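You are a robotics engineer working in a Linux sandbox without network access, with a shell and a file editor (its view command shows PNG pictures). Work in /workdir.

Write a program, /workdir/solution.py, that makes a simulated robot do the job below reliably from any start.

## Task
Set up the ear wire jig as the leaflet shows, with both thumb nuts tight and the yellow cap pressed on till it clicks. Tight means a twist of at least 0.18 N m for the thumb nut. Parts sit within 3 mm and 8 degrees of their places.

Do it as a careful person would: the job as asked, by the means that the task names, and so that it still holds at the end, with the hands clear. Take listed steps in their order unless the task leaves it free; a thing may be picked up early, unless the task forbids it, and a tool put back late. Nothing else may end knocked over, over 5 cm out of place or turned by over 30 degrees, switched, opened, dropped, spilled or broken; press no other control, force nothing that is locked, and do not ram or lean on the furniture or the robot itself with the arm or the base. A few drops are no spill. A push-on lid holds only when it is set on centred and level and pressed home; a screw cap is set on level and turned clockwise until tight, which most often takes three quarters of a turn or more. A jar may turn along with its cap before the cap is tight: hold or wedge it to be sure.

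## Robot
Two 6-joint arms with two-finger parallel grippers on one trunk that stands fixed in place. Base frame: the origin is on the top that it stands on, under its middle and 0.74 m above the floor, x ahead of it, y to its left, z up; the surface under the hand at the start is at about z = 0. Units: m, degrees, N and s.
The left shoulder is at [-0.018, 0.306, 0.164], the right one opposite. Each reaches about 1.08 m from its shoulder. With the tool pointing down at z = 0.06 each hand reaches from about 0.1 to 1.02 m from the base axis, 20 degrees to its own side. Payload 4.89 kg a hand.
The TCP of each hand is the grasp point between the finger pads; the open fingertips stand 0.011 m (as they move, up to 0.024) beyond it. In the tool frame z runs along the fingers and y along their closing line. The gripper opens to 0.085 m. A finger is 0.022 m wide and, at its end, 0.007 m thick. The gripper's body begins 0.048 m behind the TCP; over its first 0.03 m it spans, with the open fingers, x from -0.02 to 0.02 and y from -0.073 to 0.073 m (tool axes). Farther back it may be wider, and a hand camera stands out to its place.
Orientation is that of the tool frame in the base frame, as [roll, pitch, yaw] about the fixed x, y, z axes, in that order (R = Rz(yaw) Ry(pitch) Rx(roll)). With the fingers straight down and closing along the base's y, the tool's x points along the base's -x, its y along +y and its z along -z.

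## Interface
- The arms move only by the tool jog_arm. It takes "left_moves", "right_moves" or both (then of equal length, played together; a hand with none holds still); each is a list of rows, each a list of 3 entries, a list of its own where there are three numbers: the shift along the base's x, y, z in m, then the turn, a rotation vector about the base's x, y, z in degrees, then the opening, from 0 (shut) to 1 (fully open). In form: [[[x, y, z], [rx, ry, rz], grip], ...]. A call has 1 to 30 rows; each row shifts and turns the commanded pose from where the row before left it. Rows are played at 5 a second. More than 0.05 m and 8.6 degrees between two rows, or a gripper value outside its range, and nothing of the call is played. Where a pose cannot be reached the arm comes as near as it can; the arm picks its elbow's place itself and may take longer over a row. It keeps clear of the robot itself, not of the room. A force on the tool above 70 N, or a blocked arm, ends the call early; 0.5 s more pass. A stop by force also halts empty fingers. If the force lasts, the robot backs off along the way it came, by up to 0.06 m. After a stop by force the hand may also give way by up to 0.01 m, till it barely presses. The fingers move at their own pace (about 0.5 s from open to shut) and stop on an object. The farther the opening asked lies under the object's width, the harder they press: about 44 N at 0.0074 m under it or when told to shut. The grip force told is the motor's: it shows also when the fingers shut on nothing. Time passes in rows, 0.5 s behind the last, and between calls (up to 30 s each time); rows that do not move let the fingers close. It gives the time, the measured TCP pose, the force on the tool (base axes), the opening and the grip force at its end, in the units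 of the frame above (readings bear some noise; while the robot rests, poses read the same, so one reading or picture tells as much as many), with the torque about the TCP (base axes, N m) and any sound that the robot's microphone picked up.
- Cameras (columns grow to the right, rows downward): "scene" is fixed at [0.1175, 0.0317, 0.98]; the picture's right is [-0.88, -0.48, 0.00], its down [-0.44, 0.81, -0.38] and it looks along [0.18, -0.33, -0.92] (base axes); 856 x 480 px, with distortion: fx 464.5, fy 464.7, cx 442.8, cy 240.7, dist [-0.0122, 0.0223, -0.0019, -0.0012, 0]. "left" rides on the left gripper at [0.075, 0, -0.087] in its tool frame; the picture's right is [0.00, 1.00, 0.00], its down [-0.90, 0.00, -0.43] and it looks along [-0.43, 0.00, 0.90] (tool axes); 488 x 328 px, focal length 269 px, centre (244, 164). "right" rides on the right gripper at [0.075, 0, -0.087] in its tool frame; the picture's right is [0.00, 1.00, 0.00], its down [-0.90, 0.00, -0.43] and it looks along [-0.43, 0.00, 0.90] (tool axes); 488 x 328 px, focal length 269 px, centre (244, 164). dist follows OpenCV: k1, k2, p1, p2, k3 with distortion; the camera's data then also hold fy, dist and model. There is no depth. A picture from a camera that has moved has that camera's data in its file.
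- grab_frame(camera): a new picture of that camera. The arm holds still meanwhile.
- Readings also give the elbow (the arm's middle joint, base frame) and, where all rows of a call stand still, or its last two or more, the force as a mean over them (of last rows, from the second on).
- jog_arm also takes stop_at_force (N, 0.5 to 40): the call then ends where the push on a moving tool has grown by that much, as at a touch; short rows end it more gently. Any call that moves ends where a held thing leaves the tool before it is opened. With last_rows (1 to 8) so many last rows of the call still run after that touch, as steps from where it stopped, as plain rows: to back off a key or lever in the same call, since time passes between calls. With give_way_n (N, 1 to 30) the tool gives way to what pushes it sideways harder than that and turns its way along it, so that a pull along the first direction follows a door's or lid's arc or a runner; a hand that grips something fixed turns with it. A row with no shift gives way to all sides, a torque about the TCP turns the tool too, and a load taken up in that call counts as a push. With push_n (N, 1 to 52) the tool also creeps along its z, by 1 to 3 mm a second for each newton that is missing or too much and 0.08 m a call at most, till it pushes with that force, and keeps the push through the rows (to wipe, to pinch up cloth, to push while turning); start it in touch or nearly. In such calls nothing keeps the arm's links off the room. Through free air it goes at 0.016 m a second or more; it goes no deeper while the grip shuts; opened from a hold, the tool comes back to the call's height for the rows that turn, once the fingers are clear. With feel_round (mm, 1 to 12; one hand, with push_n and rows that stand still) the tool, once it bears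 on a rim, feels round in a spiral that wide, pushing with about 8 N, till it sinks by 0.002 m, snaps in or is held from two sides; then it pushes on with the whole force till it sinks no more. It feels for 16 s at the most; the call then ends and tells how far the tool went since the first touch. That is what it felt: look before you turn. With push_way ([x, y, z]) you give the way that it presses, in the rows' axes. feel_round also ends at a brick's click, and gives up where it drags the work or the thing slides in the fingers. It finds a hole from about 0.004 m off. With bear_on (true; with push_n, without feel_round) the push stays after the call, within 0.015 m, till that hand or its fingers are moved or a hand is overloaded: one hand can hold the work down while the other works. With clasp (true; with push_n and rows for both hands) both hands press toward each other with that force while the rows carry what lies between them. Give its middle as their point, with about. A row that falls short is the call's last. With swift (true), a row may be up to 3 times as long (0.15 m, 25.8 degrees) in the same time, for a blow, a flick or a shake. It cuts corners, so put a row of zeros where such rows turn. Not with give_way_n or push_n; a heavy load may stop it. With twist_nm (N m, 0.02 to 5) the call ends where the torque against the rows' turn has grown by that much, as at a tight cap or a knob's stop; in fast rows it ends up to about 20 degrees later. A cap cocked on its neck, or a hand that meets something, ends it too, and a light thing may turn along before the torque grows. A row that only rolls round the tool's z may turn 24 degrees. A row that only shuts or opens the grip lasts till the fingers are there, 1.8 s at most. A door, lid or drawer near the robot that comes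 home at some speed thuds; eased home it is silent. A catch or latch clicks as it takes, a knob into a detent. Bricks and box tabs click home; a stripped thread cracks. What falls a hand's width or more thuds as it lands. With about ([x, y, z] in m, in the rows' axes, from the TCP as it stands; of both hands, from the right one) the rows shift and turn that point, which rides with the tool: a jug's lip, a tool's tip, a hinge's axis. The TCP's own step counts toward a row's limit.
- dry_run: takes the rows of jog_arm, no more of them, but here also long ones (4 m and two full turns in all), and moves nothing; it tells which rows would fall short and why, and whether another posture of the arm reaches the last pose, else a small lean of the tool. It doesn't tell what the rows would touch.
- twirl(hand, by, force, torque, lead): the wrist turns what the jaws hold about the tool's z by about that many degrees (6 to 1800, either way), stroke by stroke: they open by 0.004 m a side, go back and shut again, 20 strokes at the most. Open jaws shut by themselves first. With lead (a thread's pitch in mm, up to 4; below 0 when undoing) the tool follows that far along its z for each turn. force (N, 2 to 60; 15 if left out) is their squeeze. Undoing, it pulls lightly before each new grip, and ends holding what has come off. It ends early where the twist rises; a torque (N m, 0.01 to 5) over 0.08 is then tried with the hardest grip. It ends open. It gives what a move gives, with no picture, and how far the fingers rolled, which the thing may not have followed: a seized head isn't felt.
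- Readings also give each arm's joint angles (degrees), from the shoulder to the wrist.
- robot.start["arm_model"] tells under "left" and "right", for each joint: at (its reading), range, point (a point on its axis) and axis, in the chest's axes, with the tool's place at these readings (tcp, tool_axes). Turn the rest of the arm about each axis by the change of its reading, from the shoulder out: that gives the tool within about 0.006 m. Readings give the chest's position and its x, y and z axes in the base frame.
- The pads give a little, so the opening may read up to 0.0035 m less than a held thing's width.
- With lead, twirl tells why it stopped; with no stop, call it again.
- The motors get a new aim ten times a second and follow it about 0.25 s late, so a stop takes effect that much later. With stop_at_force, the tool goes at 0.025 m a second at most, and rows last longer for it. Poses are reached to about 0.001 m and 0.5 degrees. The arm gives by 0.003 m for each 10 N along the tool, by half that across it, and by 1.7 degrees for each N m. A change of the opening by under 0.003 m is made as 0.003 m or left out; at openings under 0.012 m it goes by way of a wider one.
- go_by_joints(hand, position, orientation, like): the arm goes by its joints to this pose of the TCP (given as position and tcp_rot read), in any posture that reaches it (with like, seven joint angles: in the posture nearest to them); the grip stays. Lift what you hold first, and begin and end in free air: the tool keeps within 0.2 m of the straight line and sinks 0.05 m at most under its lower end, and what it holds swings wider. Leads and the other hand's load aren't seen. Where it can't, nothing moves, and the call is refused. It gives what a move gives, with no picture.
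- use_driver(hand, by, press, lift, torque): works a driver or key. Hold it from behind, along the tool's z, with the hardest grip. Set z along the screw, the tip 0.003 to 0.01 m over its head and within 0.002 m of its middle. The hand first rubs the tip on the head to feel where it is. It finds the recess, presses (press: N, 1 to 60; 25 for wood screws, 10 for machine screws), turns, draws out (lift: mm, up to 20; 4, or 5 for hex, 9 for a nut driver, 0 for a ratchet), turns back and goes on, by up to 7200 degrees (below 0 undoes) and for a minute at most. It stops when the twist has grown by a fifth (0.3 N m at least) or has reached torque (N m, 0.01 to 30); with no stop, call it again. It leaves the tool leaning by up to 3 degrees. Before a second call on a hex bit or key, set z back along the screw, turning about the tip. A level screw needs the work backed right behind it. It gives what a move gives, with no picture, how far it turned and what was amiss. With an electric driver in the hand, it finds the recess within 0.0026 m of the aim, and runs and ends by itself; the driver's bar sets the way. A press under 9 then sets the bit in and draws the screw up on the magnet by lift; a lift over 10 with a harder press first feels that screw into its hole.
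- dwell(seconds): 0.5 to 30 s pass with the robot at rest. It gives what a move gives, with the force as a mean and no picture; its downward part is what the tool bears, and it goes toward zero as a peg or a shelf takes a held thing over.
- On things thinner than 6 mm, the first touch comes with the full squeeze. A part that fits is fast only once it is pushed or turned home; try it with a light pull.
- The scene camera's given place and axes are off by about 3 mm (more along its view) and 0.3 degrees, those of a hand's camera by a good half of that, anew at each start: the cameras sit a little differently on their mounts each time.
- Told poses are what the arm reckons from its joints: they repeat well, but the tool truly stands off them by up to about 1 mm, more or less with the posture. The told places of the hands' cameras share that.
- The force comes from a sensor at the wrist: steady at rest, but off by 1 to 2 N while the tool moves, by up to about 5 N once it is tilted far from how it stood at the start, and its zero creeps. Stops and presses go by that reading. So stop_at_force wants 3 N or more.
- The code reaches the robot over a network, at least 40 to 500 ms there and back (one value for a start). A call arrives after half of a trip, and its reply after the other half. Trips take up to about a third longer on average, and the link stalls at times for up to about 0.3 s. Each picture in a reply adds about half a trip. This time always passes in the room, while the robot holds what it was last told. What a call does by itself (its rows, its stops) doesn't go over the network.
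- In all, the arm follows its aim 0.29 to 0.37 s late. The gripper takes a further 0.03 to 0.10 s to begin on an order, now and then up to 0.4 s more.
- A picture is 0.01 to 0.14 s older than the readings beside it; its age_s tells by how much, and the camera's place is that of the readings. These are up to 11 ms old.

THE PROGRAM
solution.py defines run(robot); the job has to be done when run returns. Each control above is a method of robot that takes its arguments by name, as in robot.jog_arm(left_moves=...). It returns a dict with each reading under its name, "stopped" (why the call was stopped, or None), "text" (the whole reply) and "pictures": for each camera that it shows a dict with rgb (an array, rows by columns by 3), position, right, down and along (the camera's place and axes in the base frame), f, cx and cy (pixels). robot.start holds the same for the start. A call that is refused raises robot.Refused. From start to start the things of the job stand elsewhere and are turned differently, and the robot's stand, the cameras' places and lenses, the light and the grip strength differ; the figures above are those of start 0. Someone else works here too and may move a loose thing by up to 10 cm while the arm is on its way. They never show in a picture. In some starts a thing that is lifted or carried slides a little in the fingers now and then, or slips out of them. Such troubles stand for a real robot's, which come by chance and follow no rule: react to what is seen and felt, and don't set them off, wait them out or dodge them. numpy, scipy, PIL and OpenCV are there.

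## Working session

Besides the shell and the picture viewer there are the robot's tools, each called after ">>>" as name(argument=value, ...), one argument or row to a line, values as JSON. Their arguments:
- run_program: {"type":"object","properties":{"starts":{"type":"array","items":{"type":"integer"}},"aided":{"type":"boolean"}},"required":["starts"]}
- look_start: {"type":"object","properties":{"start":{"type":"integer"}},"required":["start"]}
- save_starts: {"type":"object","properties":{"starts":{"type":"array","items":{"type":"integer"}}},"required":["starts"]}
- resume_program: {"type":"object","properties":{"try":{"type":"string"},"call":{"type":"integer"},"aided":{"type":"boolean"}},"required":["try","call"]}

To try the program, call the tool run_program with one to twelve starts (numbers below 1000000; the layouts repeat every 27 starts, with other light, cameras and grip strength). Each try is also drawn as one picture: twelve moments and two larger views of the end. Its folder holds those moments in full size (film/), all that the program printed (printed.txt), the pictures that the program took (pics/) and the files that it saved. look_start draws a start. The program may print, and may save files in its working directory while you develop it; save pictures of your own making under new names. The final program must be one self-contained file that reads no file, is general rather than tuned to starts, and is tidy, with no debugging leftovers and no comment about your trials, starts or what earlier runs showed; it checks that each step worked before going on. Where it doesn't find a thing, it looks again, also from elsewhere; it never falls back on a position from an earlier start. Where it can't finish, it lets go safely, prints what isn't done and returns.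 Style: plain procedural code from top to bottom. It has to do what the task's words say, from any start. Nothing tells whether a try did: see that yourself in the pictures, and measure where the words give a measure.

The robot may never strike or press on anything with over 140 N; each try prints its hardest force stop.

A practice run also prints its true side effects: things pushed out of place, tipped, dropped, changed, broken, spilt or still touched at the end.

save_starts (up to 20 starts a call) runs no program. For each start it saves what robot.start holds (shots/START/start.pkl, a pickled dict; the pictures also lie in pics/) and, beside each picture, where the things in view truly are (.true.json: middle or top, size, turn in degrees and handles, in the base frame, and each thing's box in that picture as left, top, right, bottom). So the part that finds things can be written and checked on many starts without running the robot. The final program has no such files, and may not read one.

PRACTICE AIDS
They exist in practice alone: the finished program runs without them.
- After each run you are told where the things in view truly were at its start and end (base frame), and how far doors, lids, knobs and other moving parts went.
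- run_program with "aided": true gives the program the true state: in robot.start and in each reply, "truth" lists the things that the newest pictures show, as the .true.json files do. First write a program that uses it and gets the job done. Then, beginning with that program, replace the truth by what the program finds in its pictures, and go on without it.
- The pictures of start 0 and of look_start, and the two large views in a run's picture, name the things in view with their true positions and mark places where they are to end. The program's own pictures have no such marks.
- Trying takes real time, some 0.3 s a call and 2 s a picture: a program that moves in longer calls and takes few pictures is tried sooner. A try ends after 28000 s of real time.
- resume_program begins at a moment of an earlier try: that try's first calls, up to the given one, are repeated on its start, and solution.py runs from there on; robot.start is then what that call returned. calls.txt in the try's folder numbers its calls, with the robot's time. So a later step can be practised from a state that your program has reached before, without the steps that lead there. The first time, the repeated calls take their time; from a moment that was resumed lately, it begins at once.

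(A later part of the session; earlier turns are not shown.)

>>> run_program(
  starts=[27,29,30,31,32,33,34,35,36,37,39,40],
  aided=true,
)

```text
start 27: the program ran to its end; ended at 100 s after 80 calls; force stops 0; side effects: none; picture: runs/012_start27/film.png
truly, at the start (base frame, m): large former middle [0.427, -0.415, 0.017], turned -87.0 degrees; stop peg middle [0.214, -0.279, 0.017], turned 153.0 degrees; stop peg middle [0.495, -0.353, 0.017], turned 142.0 degrees; stop peg middle [0.16, -0.327, 0.017], turned -97.0 degrees; wire guide middle [0.182, -0.21, 0.006], turned 130.0 degrees; bending lever middle [0.445, -0.198, 0.013], turned 88.0 degrees; nylon roller middle [0.14, -0.134, 0.007], turned -178.0 degrees; thumb nut middle [0.377, -0.006, 0.008], turned 9.0 degrees; thumb nut middle [0.255, 0.071, 0.008], turned 25.0 degrees; pivot cap middle [0.367, -0.066, 0.008], turned -39.0 degrees; ladybird head middle [0.427, 0.125, 0.006], turned -90.0 degrees; ladybird eye middle [0.491, 0.106, 0.007], turned 90.0 degrees; leaflet middle [0.625, -0.297, 0.133], turned -90.0 degrees; right wing case middle [0.312, 0.137, 0.006], turned -90.0 degrees; ladybird eye middle [0.491, 0.156, 0.007], turned 90.0 degrees; ladybird spot middle [0.491, 0.208, 0.007], turned 90.0 degrees
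truly, at the end (base frame, m): large former middle [0.427, -0.415, 0.017], turned -87.0 degrees; small former middle [0.226, -0.36, 0.017], turned 174.0 degrees; stop peg middle [0.214, -0.279, 0.017], turned 153.0 degrees; stop peg middle [0.495, -0.353, 0.017], turned 142.0 degrees; wire guide middle [0.182, -0.21, 0.006], turned 130.0 degrees; bending lever middle [0.445, -0.198, 0.013], turned 88.0 degrees; nylon roller middle [0.14, -0.134, 0.007], turned -178.0 degrees; thumb nut middle [0.377, -0.006, 0.008], turned 9.0 degrees; thumb nut middle [0.255, 0.071, 0.008], turned 25.0 degrees; pivot cap middle [0.367, -0.066, 0.008], turned -39.0 degrees; leaflet middle [0.625, -0.297, 0.133], turned -90.0 degrees; leaflet middle [0.63, 0.43, 0.133], turned -90.0 degrees; leaf plaque middle [0.373, 0.43, 0.018], turned -90.0 degrees

start 29: the program ran to its end; ended at 93 s after 81 calls; force stops 0; side effects: none; picture: runs/012_start29/film.png
truly, at the start (base frame, m): large former middle [0.433, -0.58, 0.017], turned 89.0 degrees; small former middle [0.453, -0.821, 0.017], turned -54.0 degrees; stop peg middle [0.182, -0.683, 0.017], turned 67.0 degrees; stop peg middle [0.204, -0.818, 0.017], turned 86.0 degrees; stop peg middle [0.229, -0.666, 0.017], turned 124.0 degrees; wire guide middle [0.453, -0.699, 0.006], turned -68.0 degrees; bending lever middle [0.136, -0.258, 0.013], turned 176.0 degrees; nylon roller middle [0.419, -0.418, 0.007], turned -135.0 degrees; thumb nut middle [0.347, -0.406, 0.008], turned 162.0 degrees; pivot cap middle [0.209, -0.614, 0.008], turned 147.0 degrees; leaflet middle [0.63, 0.13, 0.133], turned -90.0 degrees; ladybird spot middle [0.491, -0.04, 0.007], turned 90.0 degrees; ladybird spot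 middle [0.491, -0.092, 0.007], turned 90.0 degrees; ladybird eye middle [0.491, -0.144, 0.007], turned 90.0 degrees; ladybird collar middle [0.427, -0.07, 0.006], turned -90.0 degrees; ladybird eye middle [0.491, -0.194, 0.007], turned 90.0 degrees
truly, at the end (base frame, m): stop peg middle [0.182, -0.683, 0.017], turned 67.0 degrees; stop peg middle [0.204, -0.818, 0.017], turned 86.0 degrees; stop peg middle [0.229, -0.666, 0.017], turned 124.0 degrees; bending lever middle [0.136, -0.258, 0.013], turned 176.0 degrees; nylon roller middle [0.419, -0.418, 0.007], turned -135.0 degrees; pivot cap middle [0.209, -0.614, 0.008], turned 147.0 degrees; ladybird leg middle [0.444, 0.408, 0.005], turned 0.0 degrees; leaflet middle [0.623, -0.587, 0.133], turned -89.0 degrees; ladybird leg middle [0.444, 0.361, 0.005], turned 0.0 degrees

start 30: the program ran to its end; ended at 96 s after 80 calls; force stops 0; side effects: none; picture: runs/012_start30/film.png
truly, at the start (base frame, m): large former middle [0.369, -0.417, 0.017], turned -120.0 degrees; small former middle [0.206, -0.629, 0.017], turned 97.0 degrees; stop peg middle [0.264, -0.42, 0.017], turned 18.0 degrees; stop peg middle [0.478, -0.205, 0.017], turned -34.0 degrees; stop peg middle [0.224, -0.421, 0.017], turned -157.0 degrees; wire guide middle [0.176, -0.289, 0.006], turned 103.0 degrees; bending lever middle [0.453, -0.488, 0.013], turned -103.0 degrees; nylon roller middle [0.438, -0.245, 0.007], turned -116.0 degrees; thumb nut middle [0.263, -0.068, 0.008], turned 179.0 degrees; thumb nut middle [0.297, 0.043, 0.008], turned 91.0 degrees; pivot cap middle [0.272, -0.118, 0.008], turned -107.0 degrees; ladybird head middle [0.427, 0.125, 0.006], turned -90.0 degrees; ladybird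 eye middle [0.491, 0.106, 0.007], turned 90.0 degrees; right wing case middle [0.312, 0.137, 0.006], turned -90.0 degrees; leaflet middle [0.613, -0.227, 0.133], turned -91.0 degrees; ladybird eye middle [0.491, 0.156, 0.007], turned 90.0 degrees
truly, at the end (base frame, m): large former middle [0.369, -0.417, 0.017], turned -120.0 degrees; small former middle [0.206, -0.629, 0.017], turned 97.0 degrees; stop peg middle [0.478, -0.205, 0.017], turned -34.0 degrees; bending lever middle [0.453, -0.488, 0.013], turned -103.0 degrees; nylon roller middle [0.438, -0.245, 0.007], turned -116.0 degrees; thumb nut middle [0.263, -0.068, 0.008], turned 179.0 degrees; thumb nut middle [0.297, 0.043, 0.008], turned 91.0 degrees; pivot cap middle [0.272, -0.118, 0.008], turned -107.0 degrees; leaflet middle [0.63, 0.43, 0.133], turned -90.0 degrees; leaf plaque middle [0.373, 0.43, 0.018], turned -90.0 degrees

start 31: the program ran to its end; ended at 124 s after 81 calls; force stops 0; side effects: none; picture: runs/012_start31/film.png
truly, at the start (base frame, m): large former middle [0.097, -0.696, 0.017], turned -119.0 degrees; small former middle [0.463, -0.468, 0.017], turned -93.0 degrees; stop peg middle [0.368, -0.719, 0.006], turned 0.0 degrees; stop peg middle [0.43, -0.583, 0.006], turned 89.0 degrees; bending lever middle [0.163, -0.594, 0.013], turned -88.0 degrees; nylon roller middle [0.48, -0.558, 0.007], turned 76.0 degrees; thumb nut middle [0.219, -0.281, 0.008], turned -149.0 degrees; pivot cap middle [0.196, -0.213, 0.008], turned -140.0 degrees; ladybird spot middle [0.491, -0.04, 0.007], turned 90.0 degrees; ladybird spot middle [0.491, -0.092, 0.007], turned 90.0 degrees; ladybird collar middle [0.427, -0.07, 0.006], turned -90.0 degrees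; ladybird eye middle [0.491, -0.144, 0.007], turned 90.0 degrees; ladybird head middle [0.427, -0.175, 0.006], turned -90.0 degrees; ladybird eye middle [0.491, -0.194, 0.007], turned 90.0 degrees; leaflet middle [0.63, 0.13, 0.133], turned -90.0 degrees; left wing case middle [0.312, -0.067, 0.006], turned -90.0 degrees
truly, at the end (base frame, m): small former middle [0.463, -0.468, 0.017], turned -93.0 degrees; stop peg middle [0.368, -0.719, 0.006], turned 0.0 degrees; stop peg middle [0.121, -0.879, 0.017], turned -100.0 degrees; stop peg middle [0.43, -0.583, 0.006], turned 89.0 degrees; nylon roller middle [0.48, -0.558, 0.007], turned 76.0 degrees; thumb nut middle [0.219, -0.281, 0.008], turned -149.0 degrees; pivot cap middle [0.196, -0.213, 0.008], turned -140.0 degrees; ladybird leg middle [0.444, 0.408, 0.005], turned 0.0 degrees; ladybird leg middle [0.334, 0.408, 0.005], turned 0.0 degrees; ladybird leg middle [0.444, 0.361, 0.005], turned 0.0 degrees; ladybird leg middle [0.334, 0.361, 0.005], turned 0.0 degrees

start 32: the program ran to its end; ended at 95 s after 80 calls; force stops 0; side effects: none; picture: runs/012_start32/film.png
truly, at the start (base frame, m): large former middle [0.308, -0.433, 0.017], turned -99.0 degrees; small former middle [0.444, -0.458, 0.017], turned 153.0 degrees; stop peg middle [0.488, -0.214, 0.017], turned -1.0 degrees; stop peg middle [0.193, -0.624, 0.017], turned -30.0 degrees; stop peg middle [0.547, -0.484, 0.017], turned 169.0 degrees; wire guide middle [0.194, 0.035, 0.006], turned 127.0 degrees; bending lever middle [0.139, -0.27, 0.013], turned -76.0 degrees; nylon roller middle [0.304, -0.059, 0.007], turned 129.0 degrees; thumb nut middle [0.48, -0.171, 0.008], turned 77.0 degrees; thumb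 nut middle [0.246, -0.091, 0.008], turned -145.0 degrees; pivot cap middle [0.233, -0.269, 0.008], turned -137.0 degrees; ladybird head middle [0.427, 0.125, 0.006], turned -90.0 degrees; ladybird eye middle [0.491, 0.106, 0.007], turned 90.0 degrees; right wing case middle [0.312, 0.137, 0.006], turned -90.0 degrees; ladybird eye middle [0.491, 0.156, 0.007], turned 90.0 degrees; leaflet middle [0.63, -0.234, 0.133], turned -89.0 degrees
truly, at the end (base frame, m): large former middle [0.308, -0.433, 0.017], turned -99.0 degrees; small former middle [0.444, -0.458, 0.017], turned 153.0 degrees; stop peg middle [0.488, -0.214, 0.017], turned -1.0 degrees; stop peg middle [0.193, -0.624, 0.017], turned -30.0 degrees; stop peg middle [0.547, -0.484, 0.017], turned 169.0 degrees; wire guide middle [0.126, 0.097, 0.006], turned 128.0 degrees; bending lever middle [0.139, -0.27, 0.013], turned -76.0 degrees; nylon roller middle [0.304, -0.059, 0.007], turned 129.0 degrees; thumb nut middle [0.48, -0.171, 0.008], turned 77.0 degrees; thumb nut middle [0.246, -0.091, 0.008], turned -145.0 degrees; pivot cap middle [0.233, -0.269, 0.008], turned -137.0 degrees; leaflet middle [0.63, 0.43, 0.133], turned -90.0 degrees; leaf plaque middle [0.373, 0.43, 0.018], turned -90.0 degrees

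start 33: the program ran to its end; ended at 89 s after 80 calls; force stops 0; side effects: none; picture: runs/012_start33/film.png
truly, at the start (base frame, m): large former middle [0.463, -0.476, 0.017], turned 22.0 degrees; small former middle [0.486, -0.416, 0.017], turned -22.0 degrees; stop peg middle [0.42, -0.416, 0.017], turned 157.0 degrees; stop peg middle [0.307, -0.621, 0.017], turned 164.0 degrees; stop peg middle [0.239, -0.364, 0.017], turned -59.0 degrees; wire guide middle [0.35, 0.023, 0.006], turned -90.0 degrees; bending lever middle [0.452, -0.28, 0.013], turned 116.0 degrees; nylon roller middle [0.267, -0.057, 0.007], turned -100.0 degrees; thumb nut middle [0.116, -0.001, 0.008], turned 60.0 degrees; thumb nut middle [0.194, 0.087, 0.008], turned -1.0 degrees; pivot cap middle [0.472, -0.082, 0.008], turned 19.0 degrees; leaflet middle [0.621, -0.276, 0.133], turned -89.0 degrees; ladybird eye middle [0.491, 0.106, 0.007], turned 90.0 degrees; ladybird eye middle [0.491, 0.156, 0.007], turned 90.0 degrees; ladybird spot middle [0.491, 0.208, 0.007], turned 90.0 degrees; ladybird collar middle [0.426, 0.23, 0.006], turned -90.0 degrees
truly, at the end (base frame, m): large former middle [0.463, -0.476, 0.017], turned 22.0 degrees; small former middle [0.486, -0.416, 0.017], turned -22.0 degrees; stop peg middle [0.42, -0.416, 0.017], turned 157.0 degrees; stop peg middle [0.307, -0.621, 0.017], turned 164.0 degrees; wire guide middle [0.35, 0.023, 0.006], turned -90.0 degrees; bending lever middle [0.452, -0.28, 0.013], turned 116.0 degrees; nylon roller middle [0.267, -0.057, 0.007], turned -100.0 degrees; thumb nut middle [0.116, -0.001, 0.008], turned 60.0 degrees; thumb nut middle [0.194, 0.087, 0.008], turned -1.0 degrees; pivot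 cap middle [0.472, -0.082, 0.008], turned 19.0 degrees; leaflet middle [0.63, 0.43, 0.133], turned -90.0 degrees; leaflet middle [0.621, -0.276, 0.133], turned -89.0 degrees; leaf plaque middle [0.373, 0.43, 0.018], turned -90.0 degrees

start 34: the program ran to its end; ended at 121 s after 80 calls; force stops 0; side effects: none; picture: runs/012_start34/film.png
truly, at the start (base frame, m): large former middle [0.228, -0.447, 0.017], turned -60.0 degrees; small former middle [0.213, -0.632, 0.017], turned 116.0 degrees; stop peg middle [0.388, -0.61, 0.017], turned 150.0 degrees; stop peg middle [0.434, -0.411, 0.017], turned -132.0 degrees; wire guide middle [0.353, -0.003, 0.006], turned -15.0 degrees; bending lever middle [0.451, -0.281, 0.013], turned -90.0 degrees; nylon roller middle [0.199, 0.035, 0.007], turned -75.0 degrees; thumb nut middle [0.168, -0.233, 0.008], turned -82.0 degrees; thumb nut middle [0.364, -0.132, 0.008], turned 2.0 degrees; pivot cap middle [0.11, -0.099, 0.008], turned -127.0 degrees; leaflet middle [0.59, -0.297, 0.133], turned -92.0 degrees; ladybird eye middle [0.491, 0.106, 0.007], turned 90.0 degrees; ladybird head middle [0.427, 0.125, 0.006], turned -90.0 degrees; ladybird eye middle [0.491, 0.156, 0.007], turned 90.0 degrees; ladybird spot middle [0.491, 0.208, 0.007], turned 90.0 degrees; right wing case middle [0.312, 0.137, 0.006], turned -90.0 degrees
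truly, at the end (base frame, m): small former middle [0.213, -0.632, 0.017], turned 116.0 degrees; stop peg middle [0.434, -0.411, 0.017], turned -132.0 degrees; wire guide middle [0.353, -0.003, 0.006], turned -15.0 degrees; bending lever middle [0.451, -0.281, 0.013], turned -90.0 degrees; nylon roller middle [0.199, 0.035, 0.007], turned -75.0 degrees; thumb nut middle [0.168, -0.233, 0.008], turned -82.0 degrees; thumb nut middle [0.364, -0.132, 0.008], turned 2.0 degrees; pivot cap middle [0.11, -0.099, 0.008], turned -127.0 degrees; leaflet middle [0.63, 0.43, 0.133], turned -90.0 degrees

start 35: the program ran to its end; ended at 93 s after 80 calls; force stops 0; side effects: none; picture: runs/012_start35/film.png
truly, at the start (base frame, m): large former middle [0.459, -0.608, 0.017], turned -26.0 degrees; stop peg middle [0.202, -0.31, 0.017], turned -139.0 degrees; stop peg middle [0.451, -0.457, 0.017], turned -153.0 degrees; stop peg middle [0.414, -0.749, 0.017], turned 43.0 degrees; wire guide middle [0.27, -0.072, 0.006], turned -88.0 degrees; bending lever middle [0.472, -0.118, 0.013], turned 46.0 degrees; nylon roller middle [0.234, -0.262, 0.007], turned -21.0 degrees; thumb nut middle [0.069, -0.181, 0.008], turned 160.0 degrees; thumb nut middle [0.363, -0.117, 0.008], turned 164.0 degrees; pivot cap middle [0.305, -0.145, 0.008], turned -138.0 degrees; ladybird head middle [0.427, 0.025, 0.006], turned -90.0 degrees; right wing case middle [0.312, 0.037, 0.006], turned -90.0 degrees; ladybird eye middle [0.491, 0.006, 0.007], turned 90.0 degrees; ladybird eye middle [0.491, 0.056, 0.007], turned 90.0 degrees; ladybird collar middle [0.426, 0.13, 0.006], turned -90.0 degrees; ladybird spot middle [0.491, 0.108, 0.007], turned 90.0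 degrees
truly, at the end (base frame, m): large former middle [0.459, -0.608, 0.017], turned -26.0 degrees; small former middle [0.201, -0.645, 0.017], turned -35.0 degrees; stop peg middle [0.202, -0.31, 0.017], turned -139.0 degrees; stop peg middle [0.451, -0.457, 0.017], turned -153.0 degrees; wire guide middle [0.27, -0.072, 0.006], turned -88.0 degrees; bending lever middle [0.472, -0.118, 0.013], turned 46.0 degrees; nylon roller middle [0.234, -0.262, 0.007], turned -21.0 degrees; thumb nut middle [0.069, -0.181, 0.008], turned 160.0 degrees; thumb nut middle [0.363, -0.117, 0.008], turned 164.0 degrees; pivot cap middle [0.305, -0.145, 0.008], turned -138.0 degrees; leaflet middle [0.606, -0.476, 0.133], turned -88.0 degrees; leaflet middle [0.63, 0.33, 0.133], turned -90.0 degrees; leaf plaque middle [0.373, 0.33, 0.018], turned -90.0 degrees

start 36: the program ran to its end; ended at 115 s after 81 calls; force stops 0; side effects: none; picture: runs/012_start36/film.png
truly, at the start (base frame, m): large former middle [0.418, -0.577, 0.017], turned -77.0 degrees; small former middle [0.353, -0.938, 0.017], turned -173.0 degrees; stop peg middle [0.14, -0.71, 0.017], turned 156.0 degrees; stop peg middle [0.21, -0.865, 0.017], turned -25.0 degrees; wire guide middle [0.143, -0.621, 0.006], turned -5.0 degrees; bending lever middle [0.258, -0.419, 0.013], turned -165.0 degrees; nylon roller middle [0.228, -0.554, 0.007], turned -179.0 degrees; thumb nut middle [0.263, -0.263, 0.008], turned -144.0 degrees; thumb nut middle [0.449, -0.471, 0.008], turned -47.0 degrees; pivot cap middle [0.192, -0.307, 0.008], turned 74.0 degrees; ladybird spot middle [0.491, -0.092, 0.007], turned 90.0 degrees; ladybird collar middle [0.426, -0.07, 0.006], turned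 -90.0 degrees; ladybird eye middle [0.491, -0.144, 0.007], turned 90.0 degrees; ladybird spot middle [0.491, -0.04, 0.007], turned 90.0 degrees; ladybird head middle [0.427, -0.175, 0.006], turned -90.0 degrees; ladybird eye middle [0.491, -0.194, 0.007], turned 90.0 degrees
truly, at the end (base frame, m): stop peg middle [0.14, -0.71, 0.017], turned 156.0 degrees; wire guide middle [0.143, -0.621, 0.006], turned -5.0 degrees; bending lever middle [0.258, -0.419, 0.013], turned -165.0 degrees; nylon roller middle [0.228, -0.554, 0.007], turned -179.0 degrees; thumb nut middle [0.263, -0.263, 0.008], turned -144.0 degrees; thumb nut middle [0.449, -0.471, 0.008], turned -47.0 degrees; pivot cap middle [0.192, -0.307, 0.008], turned 74.0 degrees; ladybird leg middle [0.444, 0.408, 0.005], turned 0.0 degrees; ladybird leg middle [0.444, 0.361, 0.005], turned 0.0 degrees

start 37: the program ran to its end; ended at 101 s after 80 calls; force stops 0; side effects: none; picture: runs/012_start37/film.png
truly, at the start (base frame, m): large former middle [0.504, -0.766, 0.017], turned -147.0 degrees; small former middle [0.225, -0.661, 0.017], turned 154.0 degrees; stop peg middle [0.314, -0.847, 0.017], turned -120.0 degrees; stop peg middle [0.138, -0.834, 0.017], turned 121.0 degrees; stop peg middle [0.446, -0.641, 0.017], turned -85.0 degrees; wire guide middle [0.179, -0.489, 0.006], turned 119.0 degrees; bending lever middle [0.459, -0.495, 0.013], turned -102.0 degrees; nylon roller middle [0.487, -0.313, 0.007], turned -110.0 degrees; thumb nut middle [0.368, -0.203, 0.008], turned -138.0 degrees; thumb nut middle [0.332, -0.313, 0.008], turned 162.0 degrees; pivot cap middle [0.276, -0.333, 0.008], turned -1.0 degrees; ladybird eye middle [0.491, -0.044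, 0.007], turned 90.0 degrees; ladybird spot middle [0.491, 0.008, 0.007], turned 90.0 degrees; ladybird eye middle [0.491, -0.094, 0.007], turned 90.0 degrees; ladybird head middle [0.427, -0.075, 0.006], turned -90.0 degrees; ladybird collar middle [0.426, 0.03, 0.006], turned -90.0 degrees
truly, at the end (base frame, m): small former middle [0.225, -0.661, 0.017], turned 154.0 degrees; stop peg middle [0.138, -0.834, 0.017], turned 121.0 degrees; bending lever middle [0.459, -0.495, 0.013], turned -102.0 degrees; nylon roller middle [0.487, -0.313, 0.007], turned -110.0 degrees; thumb nut middle [0.368, -0.203, 0.008], turned -138.0 degrees; thumb nut middle [0.332, -0.313, 0.008], turned 162.0 degrees; pivot cap middle [0.276, -0.333, 0.008], turned -1.0 degrees; ladybird leg middle [0.444, 0.508, 0.005], turned 0.0 degrees; ladybird leg middle [0.444, 0.461, 0.005], turned 0.0 degrees; ladybird leg middle [0.334, 0.508, 0.005], turned 0.0 degrees; ladybird leg middle [0.334, 0.461, 0.005], turned 0.0 degrees; ladybird feeler middle [0.456, 0.402, 0.005], turned 0.0 degrees; ladybird feeler middle [0.366, 0.402, 0.005], turned 0.0 degrees

start 39: the program ran to its end; ended at 104 s after 80 calls; force stops 0; side effects: none; picture: runs/012_start39/film.png
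truly, at the start (base frame, m): large former middle [0.462, -0.48, 0.017], turned 144.0 degrees; small former middle [0.205, -0.517, 0.017], turned -37.0 degrees; stop peg middle [0.327, -0.115, 0.017], turned -136.0 degrees; stop peg middle [0.367, -0.422, 0.017], turned 20.0 degrees; wire guide middle [0.435, -0.161, 0.006], turned -98.0 degrees; bending lever middle [0.452, -0.351, 0.013], turned -107.0 degrees; nylon roller middle [0.201, -0.081, 0.007], turned 55.0 degrees; thumb nut middle [0.139, -0.296, 0.008], turned -42.0 degrees; thumb nut middle [0.476, -0.102, 0.008], turned -82.0 degrees; pivot cap middle [0.195, -0.266, 0.008], turned 52.0 degrees; ladybird head middle [0.427, 0.125, 0.006], turned -90.0 degrees; ladybird eye middle [0.491, 0.106, 0.007], turned 90.0 degrees; right wing case middle [0.312, 0.137, 0.006], turned -90.0 degrees; ladybird eye middle [0.491, 0.156, 0.007], turned 90.0 degrees; leaflet middle [0.615, -0.31, 0.133], turned -89.0 degrees; ladybird spot middle [0.491, 0.208, 0.007], turned 90.0 degrees
truly, at the end (base frame, m): large former middle [0.462, -0.48, 0.017], turned 144.0 degrees; small former middle [0.205, -0.517, 0.017], turned -37.0 degrees; stop peg middle [0.327, -0.115, 0.017], turned -136.0 degrees; stop peg middle [0.107, -0.549, 0.017], turned -97.0 degrees; stop peg middle [0.367, -0.422, 0.017], turned 20.0 degrees; wire guide middle [0.435, -0.161, 0.006], turned -98.0 degrees; bending lever middle [0.452, -0.351, 0.013], turned -107.0 degrees; thumb nut middle [0.139, -0.296, 0.008], turned -42.0 degrees; thumb nut middle [0.476, -0.102, 0.008], turned -82.0 degrees; pivot cap middle [0.195, -0.266, 0.008], turned 52.0 degrees; leaflet middle [0.63, 0.43, 0.133], turned -90.0 degrees

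start 40: the program ran to its end; ended at 98 s after 80 calls; force stops 0; side effects: none; picture: runs/012_start40/film.png
truly, at the start (base frame, m): large former middle [0.418, -0.766, 0.017], turned 164.0 degrees; small former middle [0.458, -0.584, 0.017], turned -13.0 degrees; stop peg middle [0.361, -0.793, 0.017], turned 77.0 degrees; stop peg middle [0.442, -0.491, 0.017], turned 138.0 degrees; wire guide middle [0.29, -0.227, 0.006], turned 85.0 degrees; bending lever middle [0.223, -0.365, 0.013], turned -107.0 degrees; nylon roller middle [0.422, -0.189, 0.007], turned 152.0 degrees; thumb nut middle [0.426, -0.3, 0.008], turned 116.0 degrees; thumb nut middle [0.445, -0.413, 0.008], turned 68.0 degrees; pivot cap middle [0.151, -0.144, 0.008], turned 122.0 degrees; ladybird eye middle [0.491, -0.044, 0.007], turned 90.0 degrees; ladybird eye middle [0.491, 0.006, 0.007], turned 90.0 degrees; ladybird head middle [0.427, -0.025, 0.006], turned -90.0 degrees; ladybird spot middle [0.491, 0.058, 0.007], turned 90.0 degrees; ladybird spot middle [0.491, 0.11, 0.007], turned 90.0 degrees; leaflet middle [0.615, -0.43, 0.133], turned -90.0 degrees
truly, at the end (base frame, m): large former middle [0.418, -0.766, 0.017], turned 164.0 degrees; small former middle [0.458, -0.584, 0.017], turned -13.0 degrees; stop peg middle [0.361, -0.793, 0.017], turned 77.0 degrees; stop peg middle [0.442, -0.491, 0.017], turned 138.0 degrees; thumb nut middle [0.426, -0.3, 0.008], turned 116.0 degrees; thumb nut middle [0.445, -0.413, 0.008], turned 68.0 degrees; ladybird leg middle [0.444, 0.511, 0.005], turned 0.0 degrees; ladybird feeler middle [0.456, 0.452, 0.005], turned 0.0 degrees; ladybird leg middle [0.444, 0.558, 0.005], turned 0.0 degrees;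 ladybird feeler middle [0.366, 0.452, 0.005], turned 0.0 degrees; ladybird leg middle [0.334, 0.511, 0.005], turned 0.0 degrees; ladybird leg middle [0.334, 0.558, 0.005], turned 0.0 degrees; leaflet middle [0.615, -0.43, 0.133], turned -90.0 degrees
```

>>> run_program(
  starts=[41,42,43,44,45,46,47,48,50,51,52,53],
  aided=true,
)

```text
start 41: the program ran to its end; ended at 103 s after 80 calls; force stops 0; side effects: none; picture: runs/013_start41/film.png
truly, at the start (base frame, m): large former middle [0.464, -0.513, 0.017], turned -4.0 degrees; stop peg middle [0.126, -0.244, 0.017], turned 68.0 degrees; stop peg middle [0.224, -0.314, 0.017], turned 4.0 degrees; stop peg middle [0.489, -0.632, 0.017], turned -48.0 degrees; wire guide middle [0.073, 0.078, 0.006], turned -95.0 degrees; bending lever middle [0.393, -0.432, 0.013], turned 173.0 degrees; nylon roller middle [0.313, 0.054, 0.007], turned 76.0 degrees; thumb nut middle [0.221, -0.136, 0.008], turned 139.0 degrees; thumb nut middle [0.21, -0.215, 0.008], turned 88.0 degrees; pivot cap middle [0.232, 0.035, 0.008], turned 44.0 degrees; leaflet middle [0.605, -0.341, 0.133], turned -88.0 degrees; ladybird eye middle [0.491, 0.106, 0.007], turned 90.0 degrees; ladybird head middle [0.427, 0.125, 0.006], turned -90.0 degrees; ladybird eye middle [0.491, 0.156, 0.007], turned 90.0 degrees; ladybird collar middle [0.426, 0.23, 0.006], turned -90.0 degrees
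truly, at the end (base frame, m): large former middle [0.464, -0.513, 0.017], turned -4.0 degrees; small former middle [0.257, -0.606, 0.017], turned -42.0 degrees; stop peg middle [0.126, -0.244, 0.017], turned 68.0 degrees; stop peg middle [0.224, -0.314, 0.017], turned 4.0 degrees; stop peg middle [0.489, -0.632, 0.017], turned -48.0 degrees; wire guide middle [0.073, 0.078, 0.006], turned -95.0 degrees; bending lever middle [0.393, -0.432, 0.013], turned 173.0 degrees; thumb nut middle [0.221, -0.136, 0.008], turned 139.0 degrees; thumb nut middle [0.21, -0.215, 0.008], turned 88.0 degrees; pivot cap middle [0.232, 0.035, 0.008], turned 44.0 degrees; leaflet middle [0.605, -0.341, 0.133], turned -88.0 degrees; leaflet middle [0.63, 0.43, 0.133], turned -90.0 degrees; leaf plaque middle [0.373, 0.43, 0.018], turned -90.0 degrees

start 42: the program ran to its end; ended at 99 s after 81 calls; force stops 0; side effects: none; picture: runs/013_start42/film.png
truly, at the start (base frame, m): large former middle [0.365, -0.692, 0.017], turned 91.0 degrees; small former middle [0.173, -0.502, 0.017], turned -23.0 degrees; stop peg middle [0.436, -0.562, 0.017], turned 52.0 degrees; stop peg middle [0.361, -0.576, 0.006], turned 86.0 degrees; wire guide middle [0.235, -0.183, 0.006], turned -13.0 degrees; bending lever middle [0.391, -0.379, 0.013], turned -93.0 degrees; nylon roller middle [0.38, -0.174, 0.007], turned -129.0 degrees; thumb nut middle [0.319, -0.207, 0.008], turned 48.0 degrees; thumb nut middle [0.428, -0.19, 0.008], turned -161.0 degrees; pivot cap middle [0.131, -0.262, 0.008], turned -55.0 degrees; ladybird eye middle [0.441, 0.006, 0.007], turned 90.0 degrees; ladybird eye middle [0.441, 0.056, 0.007], turned 90.0 degrees; ladybird head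 middle [0.377, 0.025, 0.006], turned -90.0 degrees; ladybird spot middle [0.441, 0.108, 0.007], turned 90.0 degrees; ladybird collar middle [0.376, 0.13, 0.006], turned -90.0 degrees; ladybird spot middle [0.441, 0.16, 0.007], turned 90.0 degrees
truly, at the end (base frame, m): large former middle [0.365, -0.692, 0.017], turned 91.0 degrees; stop peg middle [0.437, -0.457, 0.017], turned 69.0 degrees; stop peg middle [0.436, -0.562, 0.017], turned 52.0 degrees; stop peg middle [0.361, -0.576, 0.006], turned 86.0 degrees; wire guide middle [0.235, -0.183, 0.006], turned -13.0 degrees; bending lever middle [0.391, -0.379, 0.013], turned -93.0 degrees; nylon roller middle [0.38, -0.174, 0.007], turned -129.0 degrees; thumb nut middle [0.319, -0.207, 0.008], turned 48.0 degrees; thumb nut middle [0.428, -0.19, 0.008], turned -161.0 degrees; pivot cap middle [0.131, -0.262, 0.008], turned -55.0 degrees; leaflet middle [0.58, 0.33, 0.133], turned -90.0 degrees; leaflet middle [0.568, -0.306, 0.133], turned -88.0 degrees; ladybird feeler middle [0.406, 0.502, 0.005], turned 0.0 degrees; ladybird leg middle [0.394, 0.561, 0.005], turned 0.0 degrees; ladybird feeler middle [0.316, 0.502, 0.005], turned 0.0 degrees

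start 43: the program ran to its end; ended at 96 s after 80 calls; force stops 0; side effects: none; picture: runs/013_start43/film.png
truly, at the start (base frame, m): large former middle [0.43, -0.339, 0.017], turned -92.0 degrees; small former middle [0.382, -0.427, 0.017], turned -177.0 degrees; stop peg middle [0.414, -0.605, 0.017], turned 102.0 degrees; stop peg middle [0.138, -0.288, 0.017], turned -61.0 degrees; stop peg middle [0.224, -0.412, 0.017], turned 79.0 degrees; wire guide middle [0.391, 0.031, 0.006], turned 175.0 degrees; bending lever middle [0.461, -0.289, 0.013], turned -90.0 degrees; nylon roller middle [0.294, -0.091, 0.007], turned -137.0 degrees; thumb nut middle [0.435, -0.109, 0.008], turned -134.0 degrees; thumb nut middle [0.214, -0.335, 0.008], turned -164.0 degrees; pivot cap middle [0.349, -0.086, 0.008], turned -134.0 degrees; leaflet middle [0.595, -0.34, 0.133], turned -93.0 degrees; ladybird eye middle [0.491, 0.106, 0.007], turned 90.0 degrees; ladybird head middle [0.427, 0.125, 0.006], turned -90.0 degrees; ladybird eye middle [0.491, 0.156, 0.007], turned 90.0 degrees; right wing case middle [0.312, 0.137, 0.006], turned -90.0 degrees
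truly, at the end (base frame, m): large former middle [0.43, -0.339, 0.017], turned -92.0 degrees; small former middle [0.382, -0.427, 0.017], turned -177.0 degrees; stop peg middle [0.414, -0.605, 0.017], turned 102.0 degrees; stop peg middle [0.138, -0.288, 0.017], turned -61.0 degrees; wire guide middle [0.391, 0.031, 0.006], turned 175.0 degrees; bending lever middle [0.461, -0.289, 0.013], turned -90.0 degrees; nylon roller middle [0.294, -0.091, 0.007], turned -137.0 degrees; thumb nut middle [0.435, -0.109, 0.008], turned -134.0 degrees; thumb nut middle [0.214, -0.335, 0.008], turned -164.0 degrees; pivot cap middle [0.349, -0.086, 0.008], turned -134.0 degrees; leaflet middle [0.595, -0.34, 0.133], turned -93.0 degrees; leaflet middle [0.63, 0.43, 0.133], turned -90.0 degrees

start 44: the program ran to its end; ended at 88 s after 80 calls; force stops 0; side effects: none; picture: runs/013_start44/film.png
truly, at the start (base frame, m): large former middle [0.455, -0.83, 0.017], turned -3.0 degrees; small former middle [0.493, -0.597, 0.017], turned -105.0 degrees; stop peg middle [0.482, -0.516, 0.017], turned -85.0 degrees; stop peg middle [0.218, -0.595, 0.017], turned 24.0 degrees; wire guide middle [0.433, -0.203, 0.006], turned 156.0 degrees; bending lever middle [0.443, -0.482, 0.013], turned -92.0 degrees; nylon roller middle [0.458, -0.318, 0.007], turned 112.0 degrees; thumb nut middle [0.396, -0.305, 0.008], turned -46.0 degrees; thumb nut middle [0.194, -0.53, 0.008], turned 152.0 degrees; pivot cap middle [0.135, -0.304, 0.008], turned -6.0 degrees; ladybird head middle [0.427, -0.075, 0.006], turned -90.0 degrees; right wing case middle [0.312, -0.063, 0.006], turned -90.0 degrees; ladybird collar middle [0.426, 0.03, 0.006], turned -90.0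 degrees; ladybird eye middle [0.491, -0.044, 0.007], turned 90.0 degrees; left wing case middle [0.312, 0.033, 0.006], turned -90.0 degrees; ladybird eye middle [0.491, -0.094, 0.007], turned 90.0 degrees
truly, at the end (base frame, m): large former middle [0.455, -0.83, 0.017], turned -3.0 degrees; small former middle [0.493, -0.597, 0.017], turned -105.0 degrees; stop peg middle [0.482, -0.516, 0.017], turned -85.0 degrees; stop peg middle [0.062, -0.642, 0.017], turned 8.0 degrees; wire guide middle [0.433, -0.203, 0.006], turned 156.0 degrees; bending lever middle [0.443, -0.482, 0.013], turned -92.0 degrees; nylon roller middle [0.458, -0.318, 0.007], turned 112.0 degrees; thumb nut middle [0.396, -0.305, 0.008], turned -46.0 degrees; pivot cap middle [0.135, -0.304, 0.008], turned -6.0 degrees

start 45: the program ran to its end; ended at 108 s after 81 calls; force stops 0; side effects: none; picture: runs/013_start45/film.png
truly, at the start (base frame, m): large former middle [0.452, -0.859, 0.017], turned -5.0 degrees; small former middle [0.121, -0.788, 0.017], turned 147.0 degrees; stop peg middle [0.347, -0.945, 0.017], turned -132.0 degrees; stop peg middle [0.206, -0.652, 0.017], turned -28.0 degrees; stop peg middle [0.217, -0.686, 0.017], turned 167.0 degrees; wire guide middle [0.227, -0.392, 0.006], turned 84.0 degrees; bending lever middle [0.427, -0.64, 0.013], turned -96.0 degrees; nylon roller middle [0.439, -0.508, 0.007], turned 30.0 degrees; thumb nut middle [0.191, -0.162, 0.008], turned 31.0 degrees; thumb nut middle [0.368, -0.391, 0.008], turned -66.0 degrees; pivot cap middle [0.247, -0.344, 0.008], turned -62.0 degrees; ladybird collar middle [0.427, -0.07, 0.006], turned -90.0 degrees; left wing case middle [0.312, -0.067, 0.006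], turned -90.0 degrees; ladybird spot middle [0.491, -0.04, 0.007], turned 90.0 degrees; leaf plaque middle [0.373, 0.13, 0.018], turned -90.0 degrees; ladybird spot middle [0.491, -0.092, 0.007], turned 90.0 degrees
truly, at the end (base frame, m): large former middle [0.452, -0.859, 0.017], turned -5.0 degrees; small former middle [0.121, -0.788, 0.017], turned 147.0 degrees; stop peg middle [0.206, -0.652, 0.017], turned -28.0 degrees; stop peg middle [0.217, -0.686, 0.017], turned 167.0 degrees; wire guide middle [0.227, -0.392, 0.006], turned 84.0 degrees; nylon roller middle [0.439, -0.508, 0.007], turned 30.0 degrees; thumb nut middle [0.191, -0.162, 0.008], turned 31.0 degrees; thumb nut middle [0.368, -0.391, 0.008], turned -66.0 degrees; pivot cap middle [0.247, -0.344, 0.008], turned -62.0 degrees; ladybird leg middle [0.444, 0.408, 0.005], turned 0.0 degrees; ladybird leg middle [0.444, 0.361, 0.005], turned 0.0 degrees; ladybird leg middle [0.334, 0.361, 0.005], turned 0.0 degrees

start 46: the program ran to its end; ended at 94 s after 80 calls; force stops 0; side effects: none; picture: runs/013_start46/film.png
truly, at the start (base frame, m): large former middle [0.32, -0.69, 0.017], turned 116.0 degrees; small former middle [0.235, -0.651, 0.011], turned 106.0 degrees; stop peg middle [0.368, -0.651, 0.017], turned -32.0 degrees; stop peg middle [0.23, -0.267, 0.006], turned 91.0 degrees; stop peg middle [0.195, -0.361, 0.017], turned -95.0 degrees; wire guide middle [0.182, -0.081, 0.006], turned -161.0 degrees; bending lever middle [0.462, -0.274, 0.013], turned -86.0 degrees; nylon roller middle [0.451, -0.021, 0.007], turned 160.0 degrees; thumb nut middle [0.391, -0.18, 0.008], turned 161.0 degrees; thumb nut middle [0.422, -0.112, 0.008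], turned -34.0 degrees; pivot cap middle [0.175, -0.178, 0.008], turned 11.0 degrees; ladybird eye middle [0.491, 0.056, 0.007], turned 90.0 degrees; ladybird eye middle [0.491, 0.106, 0.007], turned 90.0 degrees; leaflet middle [0.613, -0.288, 0.133], turned -93.0 degrees; ladybird head middle [0.427, 0.075, 0.006], turned -90.0 degrees; ladybird spot middle [0.491, 0.158, 0.007], turned 90.0 degrees
truly, at the end (base frame, m): large former middle [0.32, -0.69, 0.017], turned 116.0 degrees; small former middle [0.235, -0.651, 0.011], turned 106.0 degrees; stop peg middle [0.368, -0.651, 0.017], turned -32.0 degrees; stop peg middle [0.23, -0.267, 0.006], turned 91.0 degrees; wire guide middle [0.182, -0.081, 0.006], turned -161.0 degrees; bending lever middle [0.462, -0.274, 0.013], turned -86.0 degrees; nylon roller middle [0.451, -0.021, 0.007], turned 160.0 degrees; thumb nut middle [0.391, -0.18, 0.008], turned 161.0 degrees; thumb nut middle [0.422, -0.112, 0.008], turned -34.0 degrees; pivot cap middle [0.175, -0.178, 0.008], turned 11.0 degrees; leaflet middle [0.63, 0.38, 0.133], turned -90.0 degrees; ladybird feeler middle [0.456, 0.552, 0.005], turned 0.0 degrees; leaf plaque middle [0.373, 0.38, 0.018], turned -90.0 degrees

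start 47: the program ran to its end; ended at 87 s after 80 calls; force stops 0; side effects: none; picture: runs/013_start47/film.png
truly, at the start (base frame, m): large former middle [0.168, -0.312, 0.017], turned 84.0 degrees; small former middle [0.416, -0.561, 0.011], turned -90.0 degrees; stop peg middle [0.448, -0.344, 0.017], turned -130.0 degrees; stop peg middle [0.344, -0.634, 0.017], turned 31.0 degrees; stop peg middle [0.438, -0.453, 0.017], turned -7.0 degrees; wire guide middle [0.352, -0.109, 0.006], turned -1.0 degrees; bending lever middle [0.416, 0.031, 0.013], turned 176.0 degrees; nylon roller middle [0.168, -0.258, 0.007], turned 144.0 degrees; thumb nut middle [0.244, -0.014, 0.008], turned -64.0 degrees; thumb nut middle [0.408, -0.067, 0.008], turned -36.0 degrees; pivot cap middle [0.08, 0.003, 0.008], turned 93.0 degrees; ladybird head middle [0.427, 0.125, 0.006], turned -90.0 degrees; ladybird eye middle [0.491, 0.106, 0.007], turned 90.0 degrees; right wing case middle [0.312, 0.137, 0.006], turned -90.0 degrees; leaflet middle [0.592, -0.303, 0.133], turned -91.0 degrees; ladybird eye middle [0.491, 0.156, 0.007], turned 90.0 degrees
truly, at the end (base frame, m): large former middle [0.168, -0.312, 0.017], turned 84.0 degrees; small former middle [0.416, -0.561, 0.011], turned -90.0 degrees; stop peg middle [0.448, -0.344, 0.017], turned -130.0 degrees; stop peg middle [0.344, -0.634, 0.017], turned 31.0 degrees; stop peg middle [0.438, -0.453, 0.017], turned -7.0 degrees; wire guide middle [0.352, -0.109, 0.006], turned -1.0 degrees; bending lever middle [0.416, 0.031, 0.013], turned 176.0 degrees; nylon roller middle [0.168, -0.258, 0.007], turned 144.0 degrees; thumb nut middle [0.244, -0.014, 0.008], turned -64.0 degrees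; thumb nut middle [0.408, -0.067, 0.008], turned -36.0 degrees; pivot cap middle [0.08, 0.003, 0.008], turned 93.0 degrees; leaflet middle [0.592, -0.303, 0.133], turned -91.0 degrees; leaflet middle [0.63, 0.43, 0.133], turned -90.0 degrees; leaf plaque middle [0.373, 0.43, 0.018], turned -90.0 degrees

start 48: the program ran to its end; ended at 132 s after 80 calls; force stops 0; side effects: none; picture: runs/013_start48/film.png
truly, at the start (base frame, m): large former middle [0.406, -0.776, 0.017], turned -40.0 degrees; small former middle [0.18, -0.808, 0.017], turned -111.0 degrees; stop peg middle [0.319, -0.629, 0.007], turned -40.0 degrees; stop peg middle [0.113, -0.553, 0.017], turned 96.0 degrees; stop peg middle [0.456, -0.598, 0.017], turned 16.0 degrees; wire guide middle [0.375, -0.167, 0.006], turned -176.0 degrees; bending lever middle [0.415, -0.641, 0.014], turned -93.0 degrees; nylon roller middle [0.495, -0.295, 0.007], turned -98.0 degrees; thumb nut middle [0.057, -0.167, 0.008], turned 41.0 degrees; pivot cap middle [0.279, -0.154, 0.008], turned 130.0 degrees; ladybird spot middle [0.491, 0.008, 0.007], turned 90.0 degrees; ladybird eye middle [0.491, -0.044, 0.007], turned 90.0 degrees; ladybird collar middle [0.426, 0.03, 0.006], turned -90.0 degrees; ladybird spot middle [0.491, 0.06, 0.007], turned 90.0 degrees; ladybird head middle [0.427, -0.075, 0.006], turned -90.0 degrees; ladybird eye middle [0.491, -0.094, 0.007], turned 90.0 degrees
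truly, at the end (base frame, m): large former middle [0.406, -0.776, 0.017], turned -40.0 degrees; small former middle [0.18, -0.808, 0.017], turned -111.0 degrees; stop peg middle [0.456, -0.598, 0.017], turned 16.0 degrees; wire guide middle [0.375, -0.167, 0.006], turned -176.0 degrees; bending lever middle [0.415, -0.641, 0.014], turned -93.0 degrees; nylon roller middle [0.495, -0.295, 0.007], turned -98.0 degrees; thumb nut middle [0.057, -0.167, 0.008], turned 41.0 degrees; pivot cap middle [0.279, -0.154, 0.008], turned 130.0 degrees; ladybird leg middle [0.444, 0.508, 0.005], turned 0.0 degrees; ladybird leg middle [0.444, 0.461, 0.005], turned 0.0 degrees; ladybird leg middle [0.334, 0.508, 0.005], turned 0.0 degrees; ladybird leg middle [0.334, 0.461, 0.005], turned 0.0 degrees; ladybird feeler middle [0.456, 0.402, 0.005], turned 0.0 degrees; ladybird feeler middle [0.366, 0.402, 0.005], turned 0.0 degrees

start 50: the program ran to its end; ended at 108 s after 80 calls; force stops 0; side effects: none; picture: runs/013_start50/film.png
truly, at the start (base frame, m): large former middle [0.385, -0.483, 0.017], turned -153.0 degrees; small former middle [0.467, -0.433, 0.017], turned -104.0 degrees; stop peg middle [0.201, -0.438, 0.017], turned -75.0 degrees; stop peg middle [0.467, -0.504, 0.017], turned 46.0 degrees; stop peg middle [0.26, -0.452, 0.017], turned 94.0 degrees; wire guide middle [0.432, -0.181, 0.006], turned -106.0 degrees; bending lever middle [0.417, -0.332, 0.013], turned -92.0 degrees; nylon roller middle [0.199, 0.063, 0.007], turned -122.0 degrees; thumb nut middle [0.16, -0.272, 0.008], turned 128.0 degrees; thumb nut middle [0.213, -0.353, 0.008], turned 41.0 degrees; pivot cap middle [0.285, -0.1, 0.008], turned -41.0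 degrees; ladybird eye middle [0.491, 0.056, 0.007], turned 90.0 degrees; ladybird head middle [0.427, 0.075, 0.006], turned -90.0 degrees; ladybird eye middle [0.491, 0.106, 0.007], turned 90.0 degrees; ladybird spot middle [0.491, 0.158, 0.007], turned 90.0 degrees; right wing case middle [0.312, 0.087, 0.006], turned -90.0 degrees
truly, at the end (base frame, m): large former middle [0.385, -0.483, 0.017], turned -153.0 degrees; small former middle [0.467, -0.433, 0.017], turned -104.0 degrees; stop peg middle [0.201, -0.438, 0.017], turned -75.0 degrees; stop peg middle [0.467, -0.504, 0.017], turned 46.0 degrees; wire guide middle [0.432, -0.181, 0.006], turned -106.0 degrees; bending lever middle [0.417, -0.332, 0.013], turned -92.0 degrees; nylon roller middle [0.199, 0.063, 0.007], turned -122.0 degrees; thumb nut middle [0.16, -0.272, 0.008], turned 128.0 degrees; thumb nut middle [0.213, -0.353, 0.008], turned 41.0 degrees; pivot cap middle [0.285, -0.1, 0.008], turned -41.0 degrees; leaflet middle [0.616, -0.4, 0.133], turned -86.0 degrees; leaflet middle [0.63, 0.38, 0.133], turned -90.0 degrees; leaf plaque middle [0.373, 0.38, 0.018], turned -90.0 degrees

start 51: the program ran to its end; ended at 100 s after 80 calls; force stops 0; side effects: none; picture: runs/013_start51/film.png
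truly, at the start (base frame, m): large former middle [0.477, -0.417, 0.017], turned -162.0 degrees; small former middle [0.506, -0.646, 0.017], turned -152.0 degrees; stop peg middle [0.489, -0.275, 0.017], turned -109.0 degrees; stop peg middle [0.225, -0.404, 0.017], turned -114.0 degrees; wire guide middle [0.524, -0.03, 0.006], turned -152.0 degrees; bending lever middle [0.335, -0.141, 0.013], turned 180.0 degrees; nylon roller middle [0.222, -0.015, 0.007], turned 161.0 degrees; thumb nut middle [0.426, -0.35, 0.008], turned -178.0 degrees; thumb nut middle [0.177, -0.276, 0.008], turned -12.0 degrees; pivot cap middle [0.198, -0.124, 0.008], turned 61.0 degrees; leaflet middle [0.624, -0.315, 0.133], turned -92.0 degrees; ladybird head middle [0.427, 0.125, 0.006], turned -90.0 degrees; ladybird eye middle [0.491, 0.106, 0.007], turned 90.0 degrees; right wing case middle [0.312, 0.137, 0.006], turned -90.0 degrees; ladybird eye middle [0.491, 0.156, 0.007], turned 90.0 degrees; ladybird spot middle [0.491, 0.208, 0.007], turned 90.0 degrees
truly, at the end (base frame, m): large former middle [0.477, -0.417, 0.017], turned -162.0 degrees; small former middle [0.506, -0.646, 0.017], turned -152.0 degrees; stop peg middle [0.489, -0.275, 0.017], turned -109.0 degrees; wire guide middle [0.524, -0.03, 0.006], turned -152.0 degrees; bending lever middle [0.335, -0.141, 0.013], turned 180.0 degrees; nylon roller middle [0.222, -0.015, 0.007], turned 161.0 degrees; thumb nut middle [0.426, -0.35, 0.008], turned -178.0 degrees; thumb nut middle [0.177, -0.276, 0.008], turned -12.0 degrees; pivot cap middle [0.198, -0.124, 0.008], turned 61.0 degrees; leaflet middle [0.624, -0.315, 0.133], turned -92.0 degrees; leaflet middle [0.63, 0.43, 0.133], turned -90.0 degrees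; leaf plaque middle [0.373, 0.43, 0.018], turned -90.0 degrees

start 52: the program ran to its end; ended at 91 s after 80 calls; force stops 0; side effects: none; picture: runs/013_start52/film.png
truly, at the start (base frame, m): large former middle [0.238, -0.707, 0.017], turned -90.0 degrees; small former middle [0.24, -0.563, 0.017], turned 108.0 degrees; stop peg middle [0.473, -0.743, 0.017], turned 12.0 degrees; stop peg middle [0.243, -0.632, 0.017], turned -33.0 degrees; stop peg middle [0.474, -0.798, 0.017], turned 111.0 degrees; wire guide middle [0.147, -0.125, 0.006], turned 18.0 degrees; bending lever middle [0.435, -0.419, 0.013], turned 85.0 degrees; nylon roller middle [0.241, -0.353, 0.007], turned 124.0 degrees; thumb nut middle [0.267, -0.249, 0.008], turned 139.0 degrees; thumb nut middle [0.191, -0.505, 0.008], turned 124.0 degrees; pivot cap middle [0.188, -0.389, 0.008], turned 87.0 degrees; ladybird spot middle [0.491, 0.008, 0.007], turned 90.0 degrees; ladybird eye middle [0.491, -0.044, 0.007], turned 90.0 degrees; ladybird spot middle [0.491, 0.06, 0.007], turned 90.0 degrees; ladybird eye middle [0.491, -0.094, 0.007], turned 90.0 degrees; leaflet middle [0.63, 0.23, 0.133], turned -90.0 degrees
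truly, at the end (base frame, m): large former middle [0.238, -0.707, 0.017], turned -90.0 degrees; small former middle [0.24, -0.563, 0.017], turned 108.0 degrees; stop peg middle [0.243, -0.632, 0.017], turned -33.0 degrees; wire guide middle [0.147, -0.125, 0.006], turned 18.0 degrees; bending lever middle [0.435, -0.419, 0.013], turned 85.0 degrees; thumb nut middle [0.267, -0.249, 0.008], turned 139.0 degrees; leaflet middle [0.617, -0.471, 0.133], turned -86.0 degrees; ladybird leg middle [0.444, 0.508, 0.005], turned 0.0 degrees; ladybird leg middle [0.444, 0.461, 0.005], turned 0.0 degrees; ladybird leg middle [0.334, 0.508, 0.005], turned 0.0 degrees; ladybird leg middle [0.334, 0.461, 0.005], turned 0.0 degrees; ladybird feeler middle [0.456, 0.402, 0.005], turned 0.0 degrees; ladybird feeler middle [0.366, 0.402, 0.005], turned 0.0 degrees

start 53: the program ran to its end; ended at 109 s after 80 calls; force stops 0; side effects: none; picture: runs/013_start53/film.png
truly, at the start (base frame, m): large former middle [0.339, -0.348, 0.023], turned 122.0 degrees; stop peg middle [0.396, -0.49, 0.006], turned -1.0 degrees; stop peg middle [0.302, -0.63, 0.017], turned -96.0 degrees; stop peg middle [0.431, -0.399, 0.017], turned -100.0 degrees; wire guide middle [0.35, -0.061, 0.006], turned 136.0 degrees; bending lever middle [0.454, -0.214, 0.013], turned 100.0 degrees; nylon roller middle [0.171, -0.031, 0.007], turned 120.0 degrees; thumb nut middle [0.198, -0.193, 0.008], turned 44.0 degrees; thumb nut middle [0.468, -0.006, 0.008], turned -69.0 degrees; pivot cap middle [0.112, -0.055, 0.008], turned -28.0 degrees; leaflet middle [0.599, -0.378, 0.133], turned -90.0 degrees; ladybird eye middle [0.491, 0.106, 0.007], turned 90.0 degrees; ladybird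 head middle [0.427, 0.125, 0.006], turned -90.0 degrees; ladybird eye middle [0.491, 0.156, 0.007], turned 90.0 degrees; right wing case middle [0.312, 0.137, 0.006], turned -90.0 degrees; ladybird spot middle [0.491, 0.208, 0.007], turned 90.0 degrees
truly, at the end (base frame, m): large former middle [0.339, -0.348, 0.023], turned 122.0 degrees; small former middle [0.162, -0.3, 0.011], turned -161.0 degrees; stop peg middle [0.396, -0.49, 0.006], turned -1.0 degrees; stop peg middle [0.302, -0.63, 0.017], turned -96.0 degrees; stop peg middle [0.431, -0.399, 0.017], turned -100.0 degrees; wire guide middle [0.35, -0.061, 0.006], turned 136.0 degrees; bending lever middle [0.454, -0.214, 0.013], turned 100.0 degrees; nylon roller middle [0.171, -0.031, 0.007], turned 120.0 degrees; thumb nut middle [0.198, -0.193, 0.008], turned 44.0 degrees; thumb nut middle [0.468, -0.006, 0.008], turned -69.0 degrees; pivot cap middle [0.112, -0.055, 0.008], turned -28.0 degrees; leaflet middle [0.599, -0.378, 0.133], turned -90.0 degrees; leaflet middle [0.63, 0.43, 0.133], turned -90.0 degrees
```

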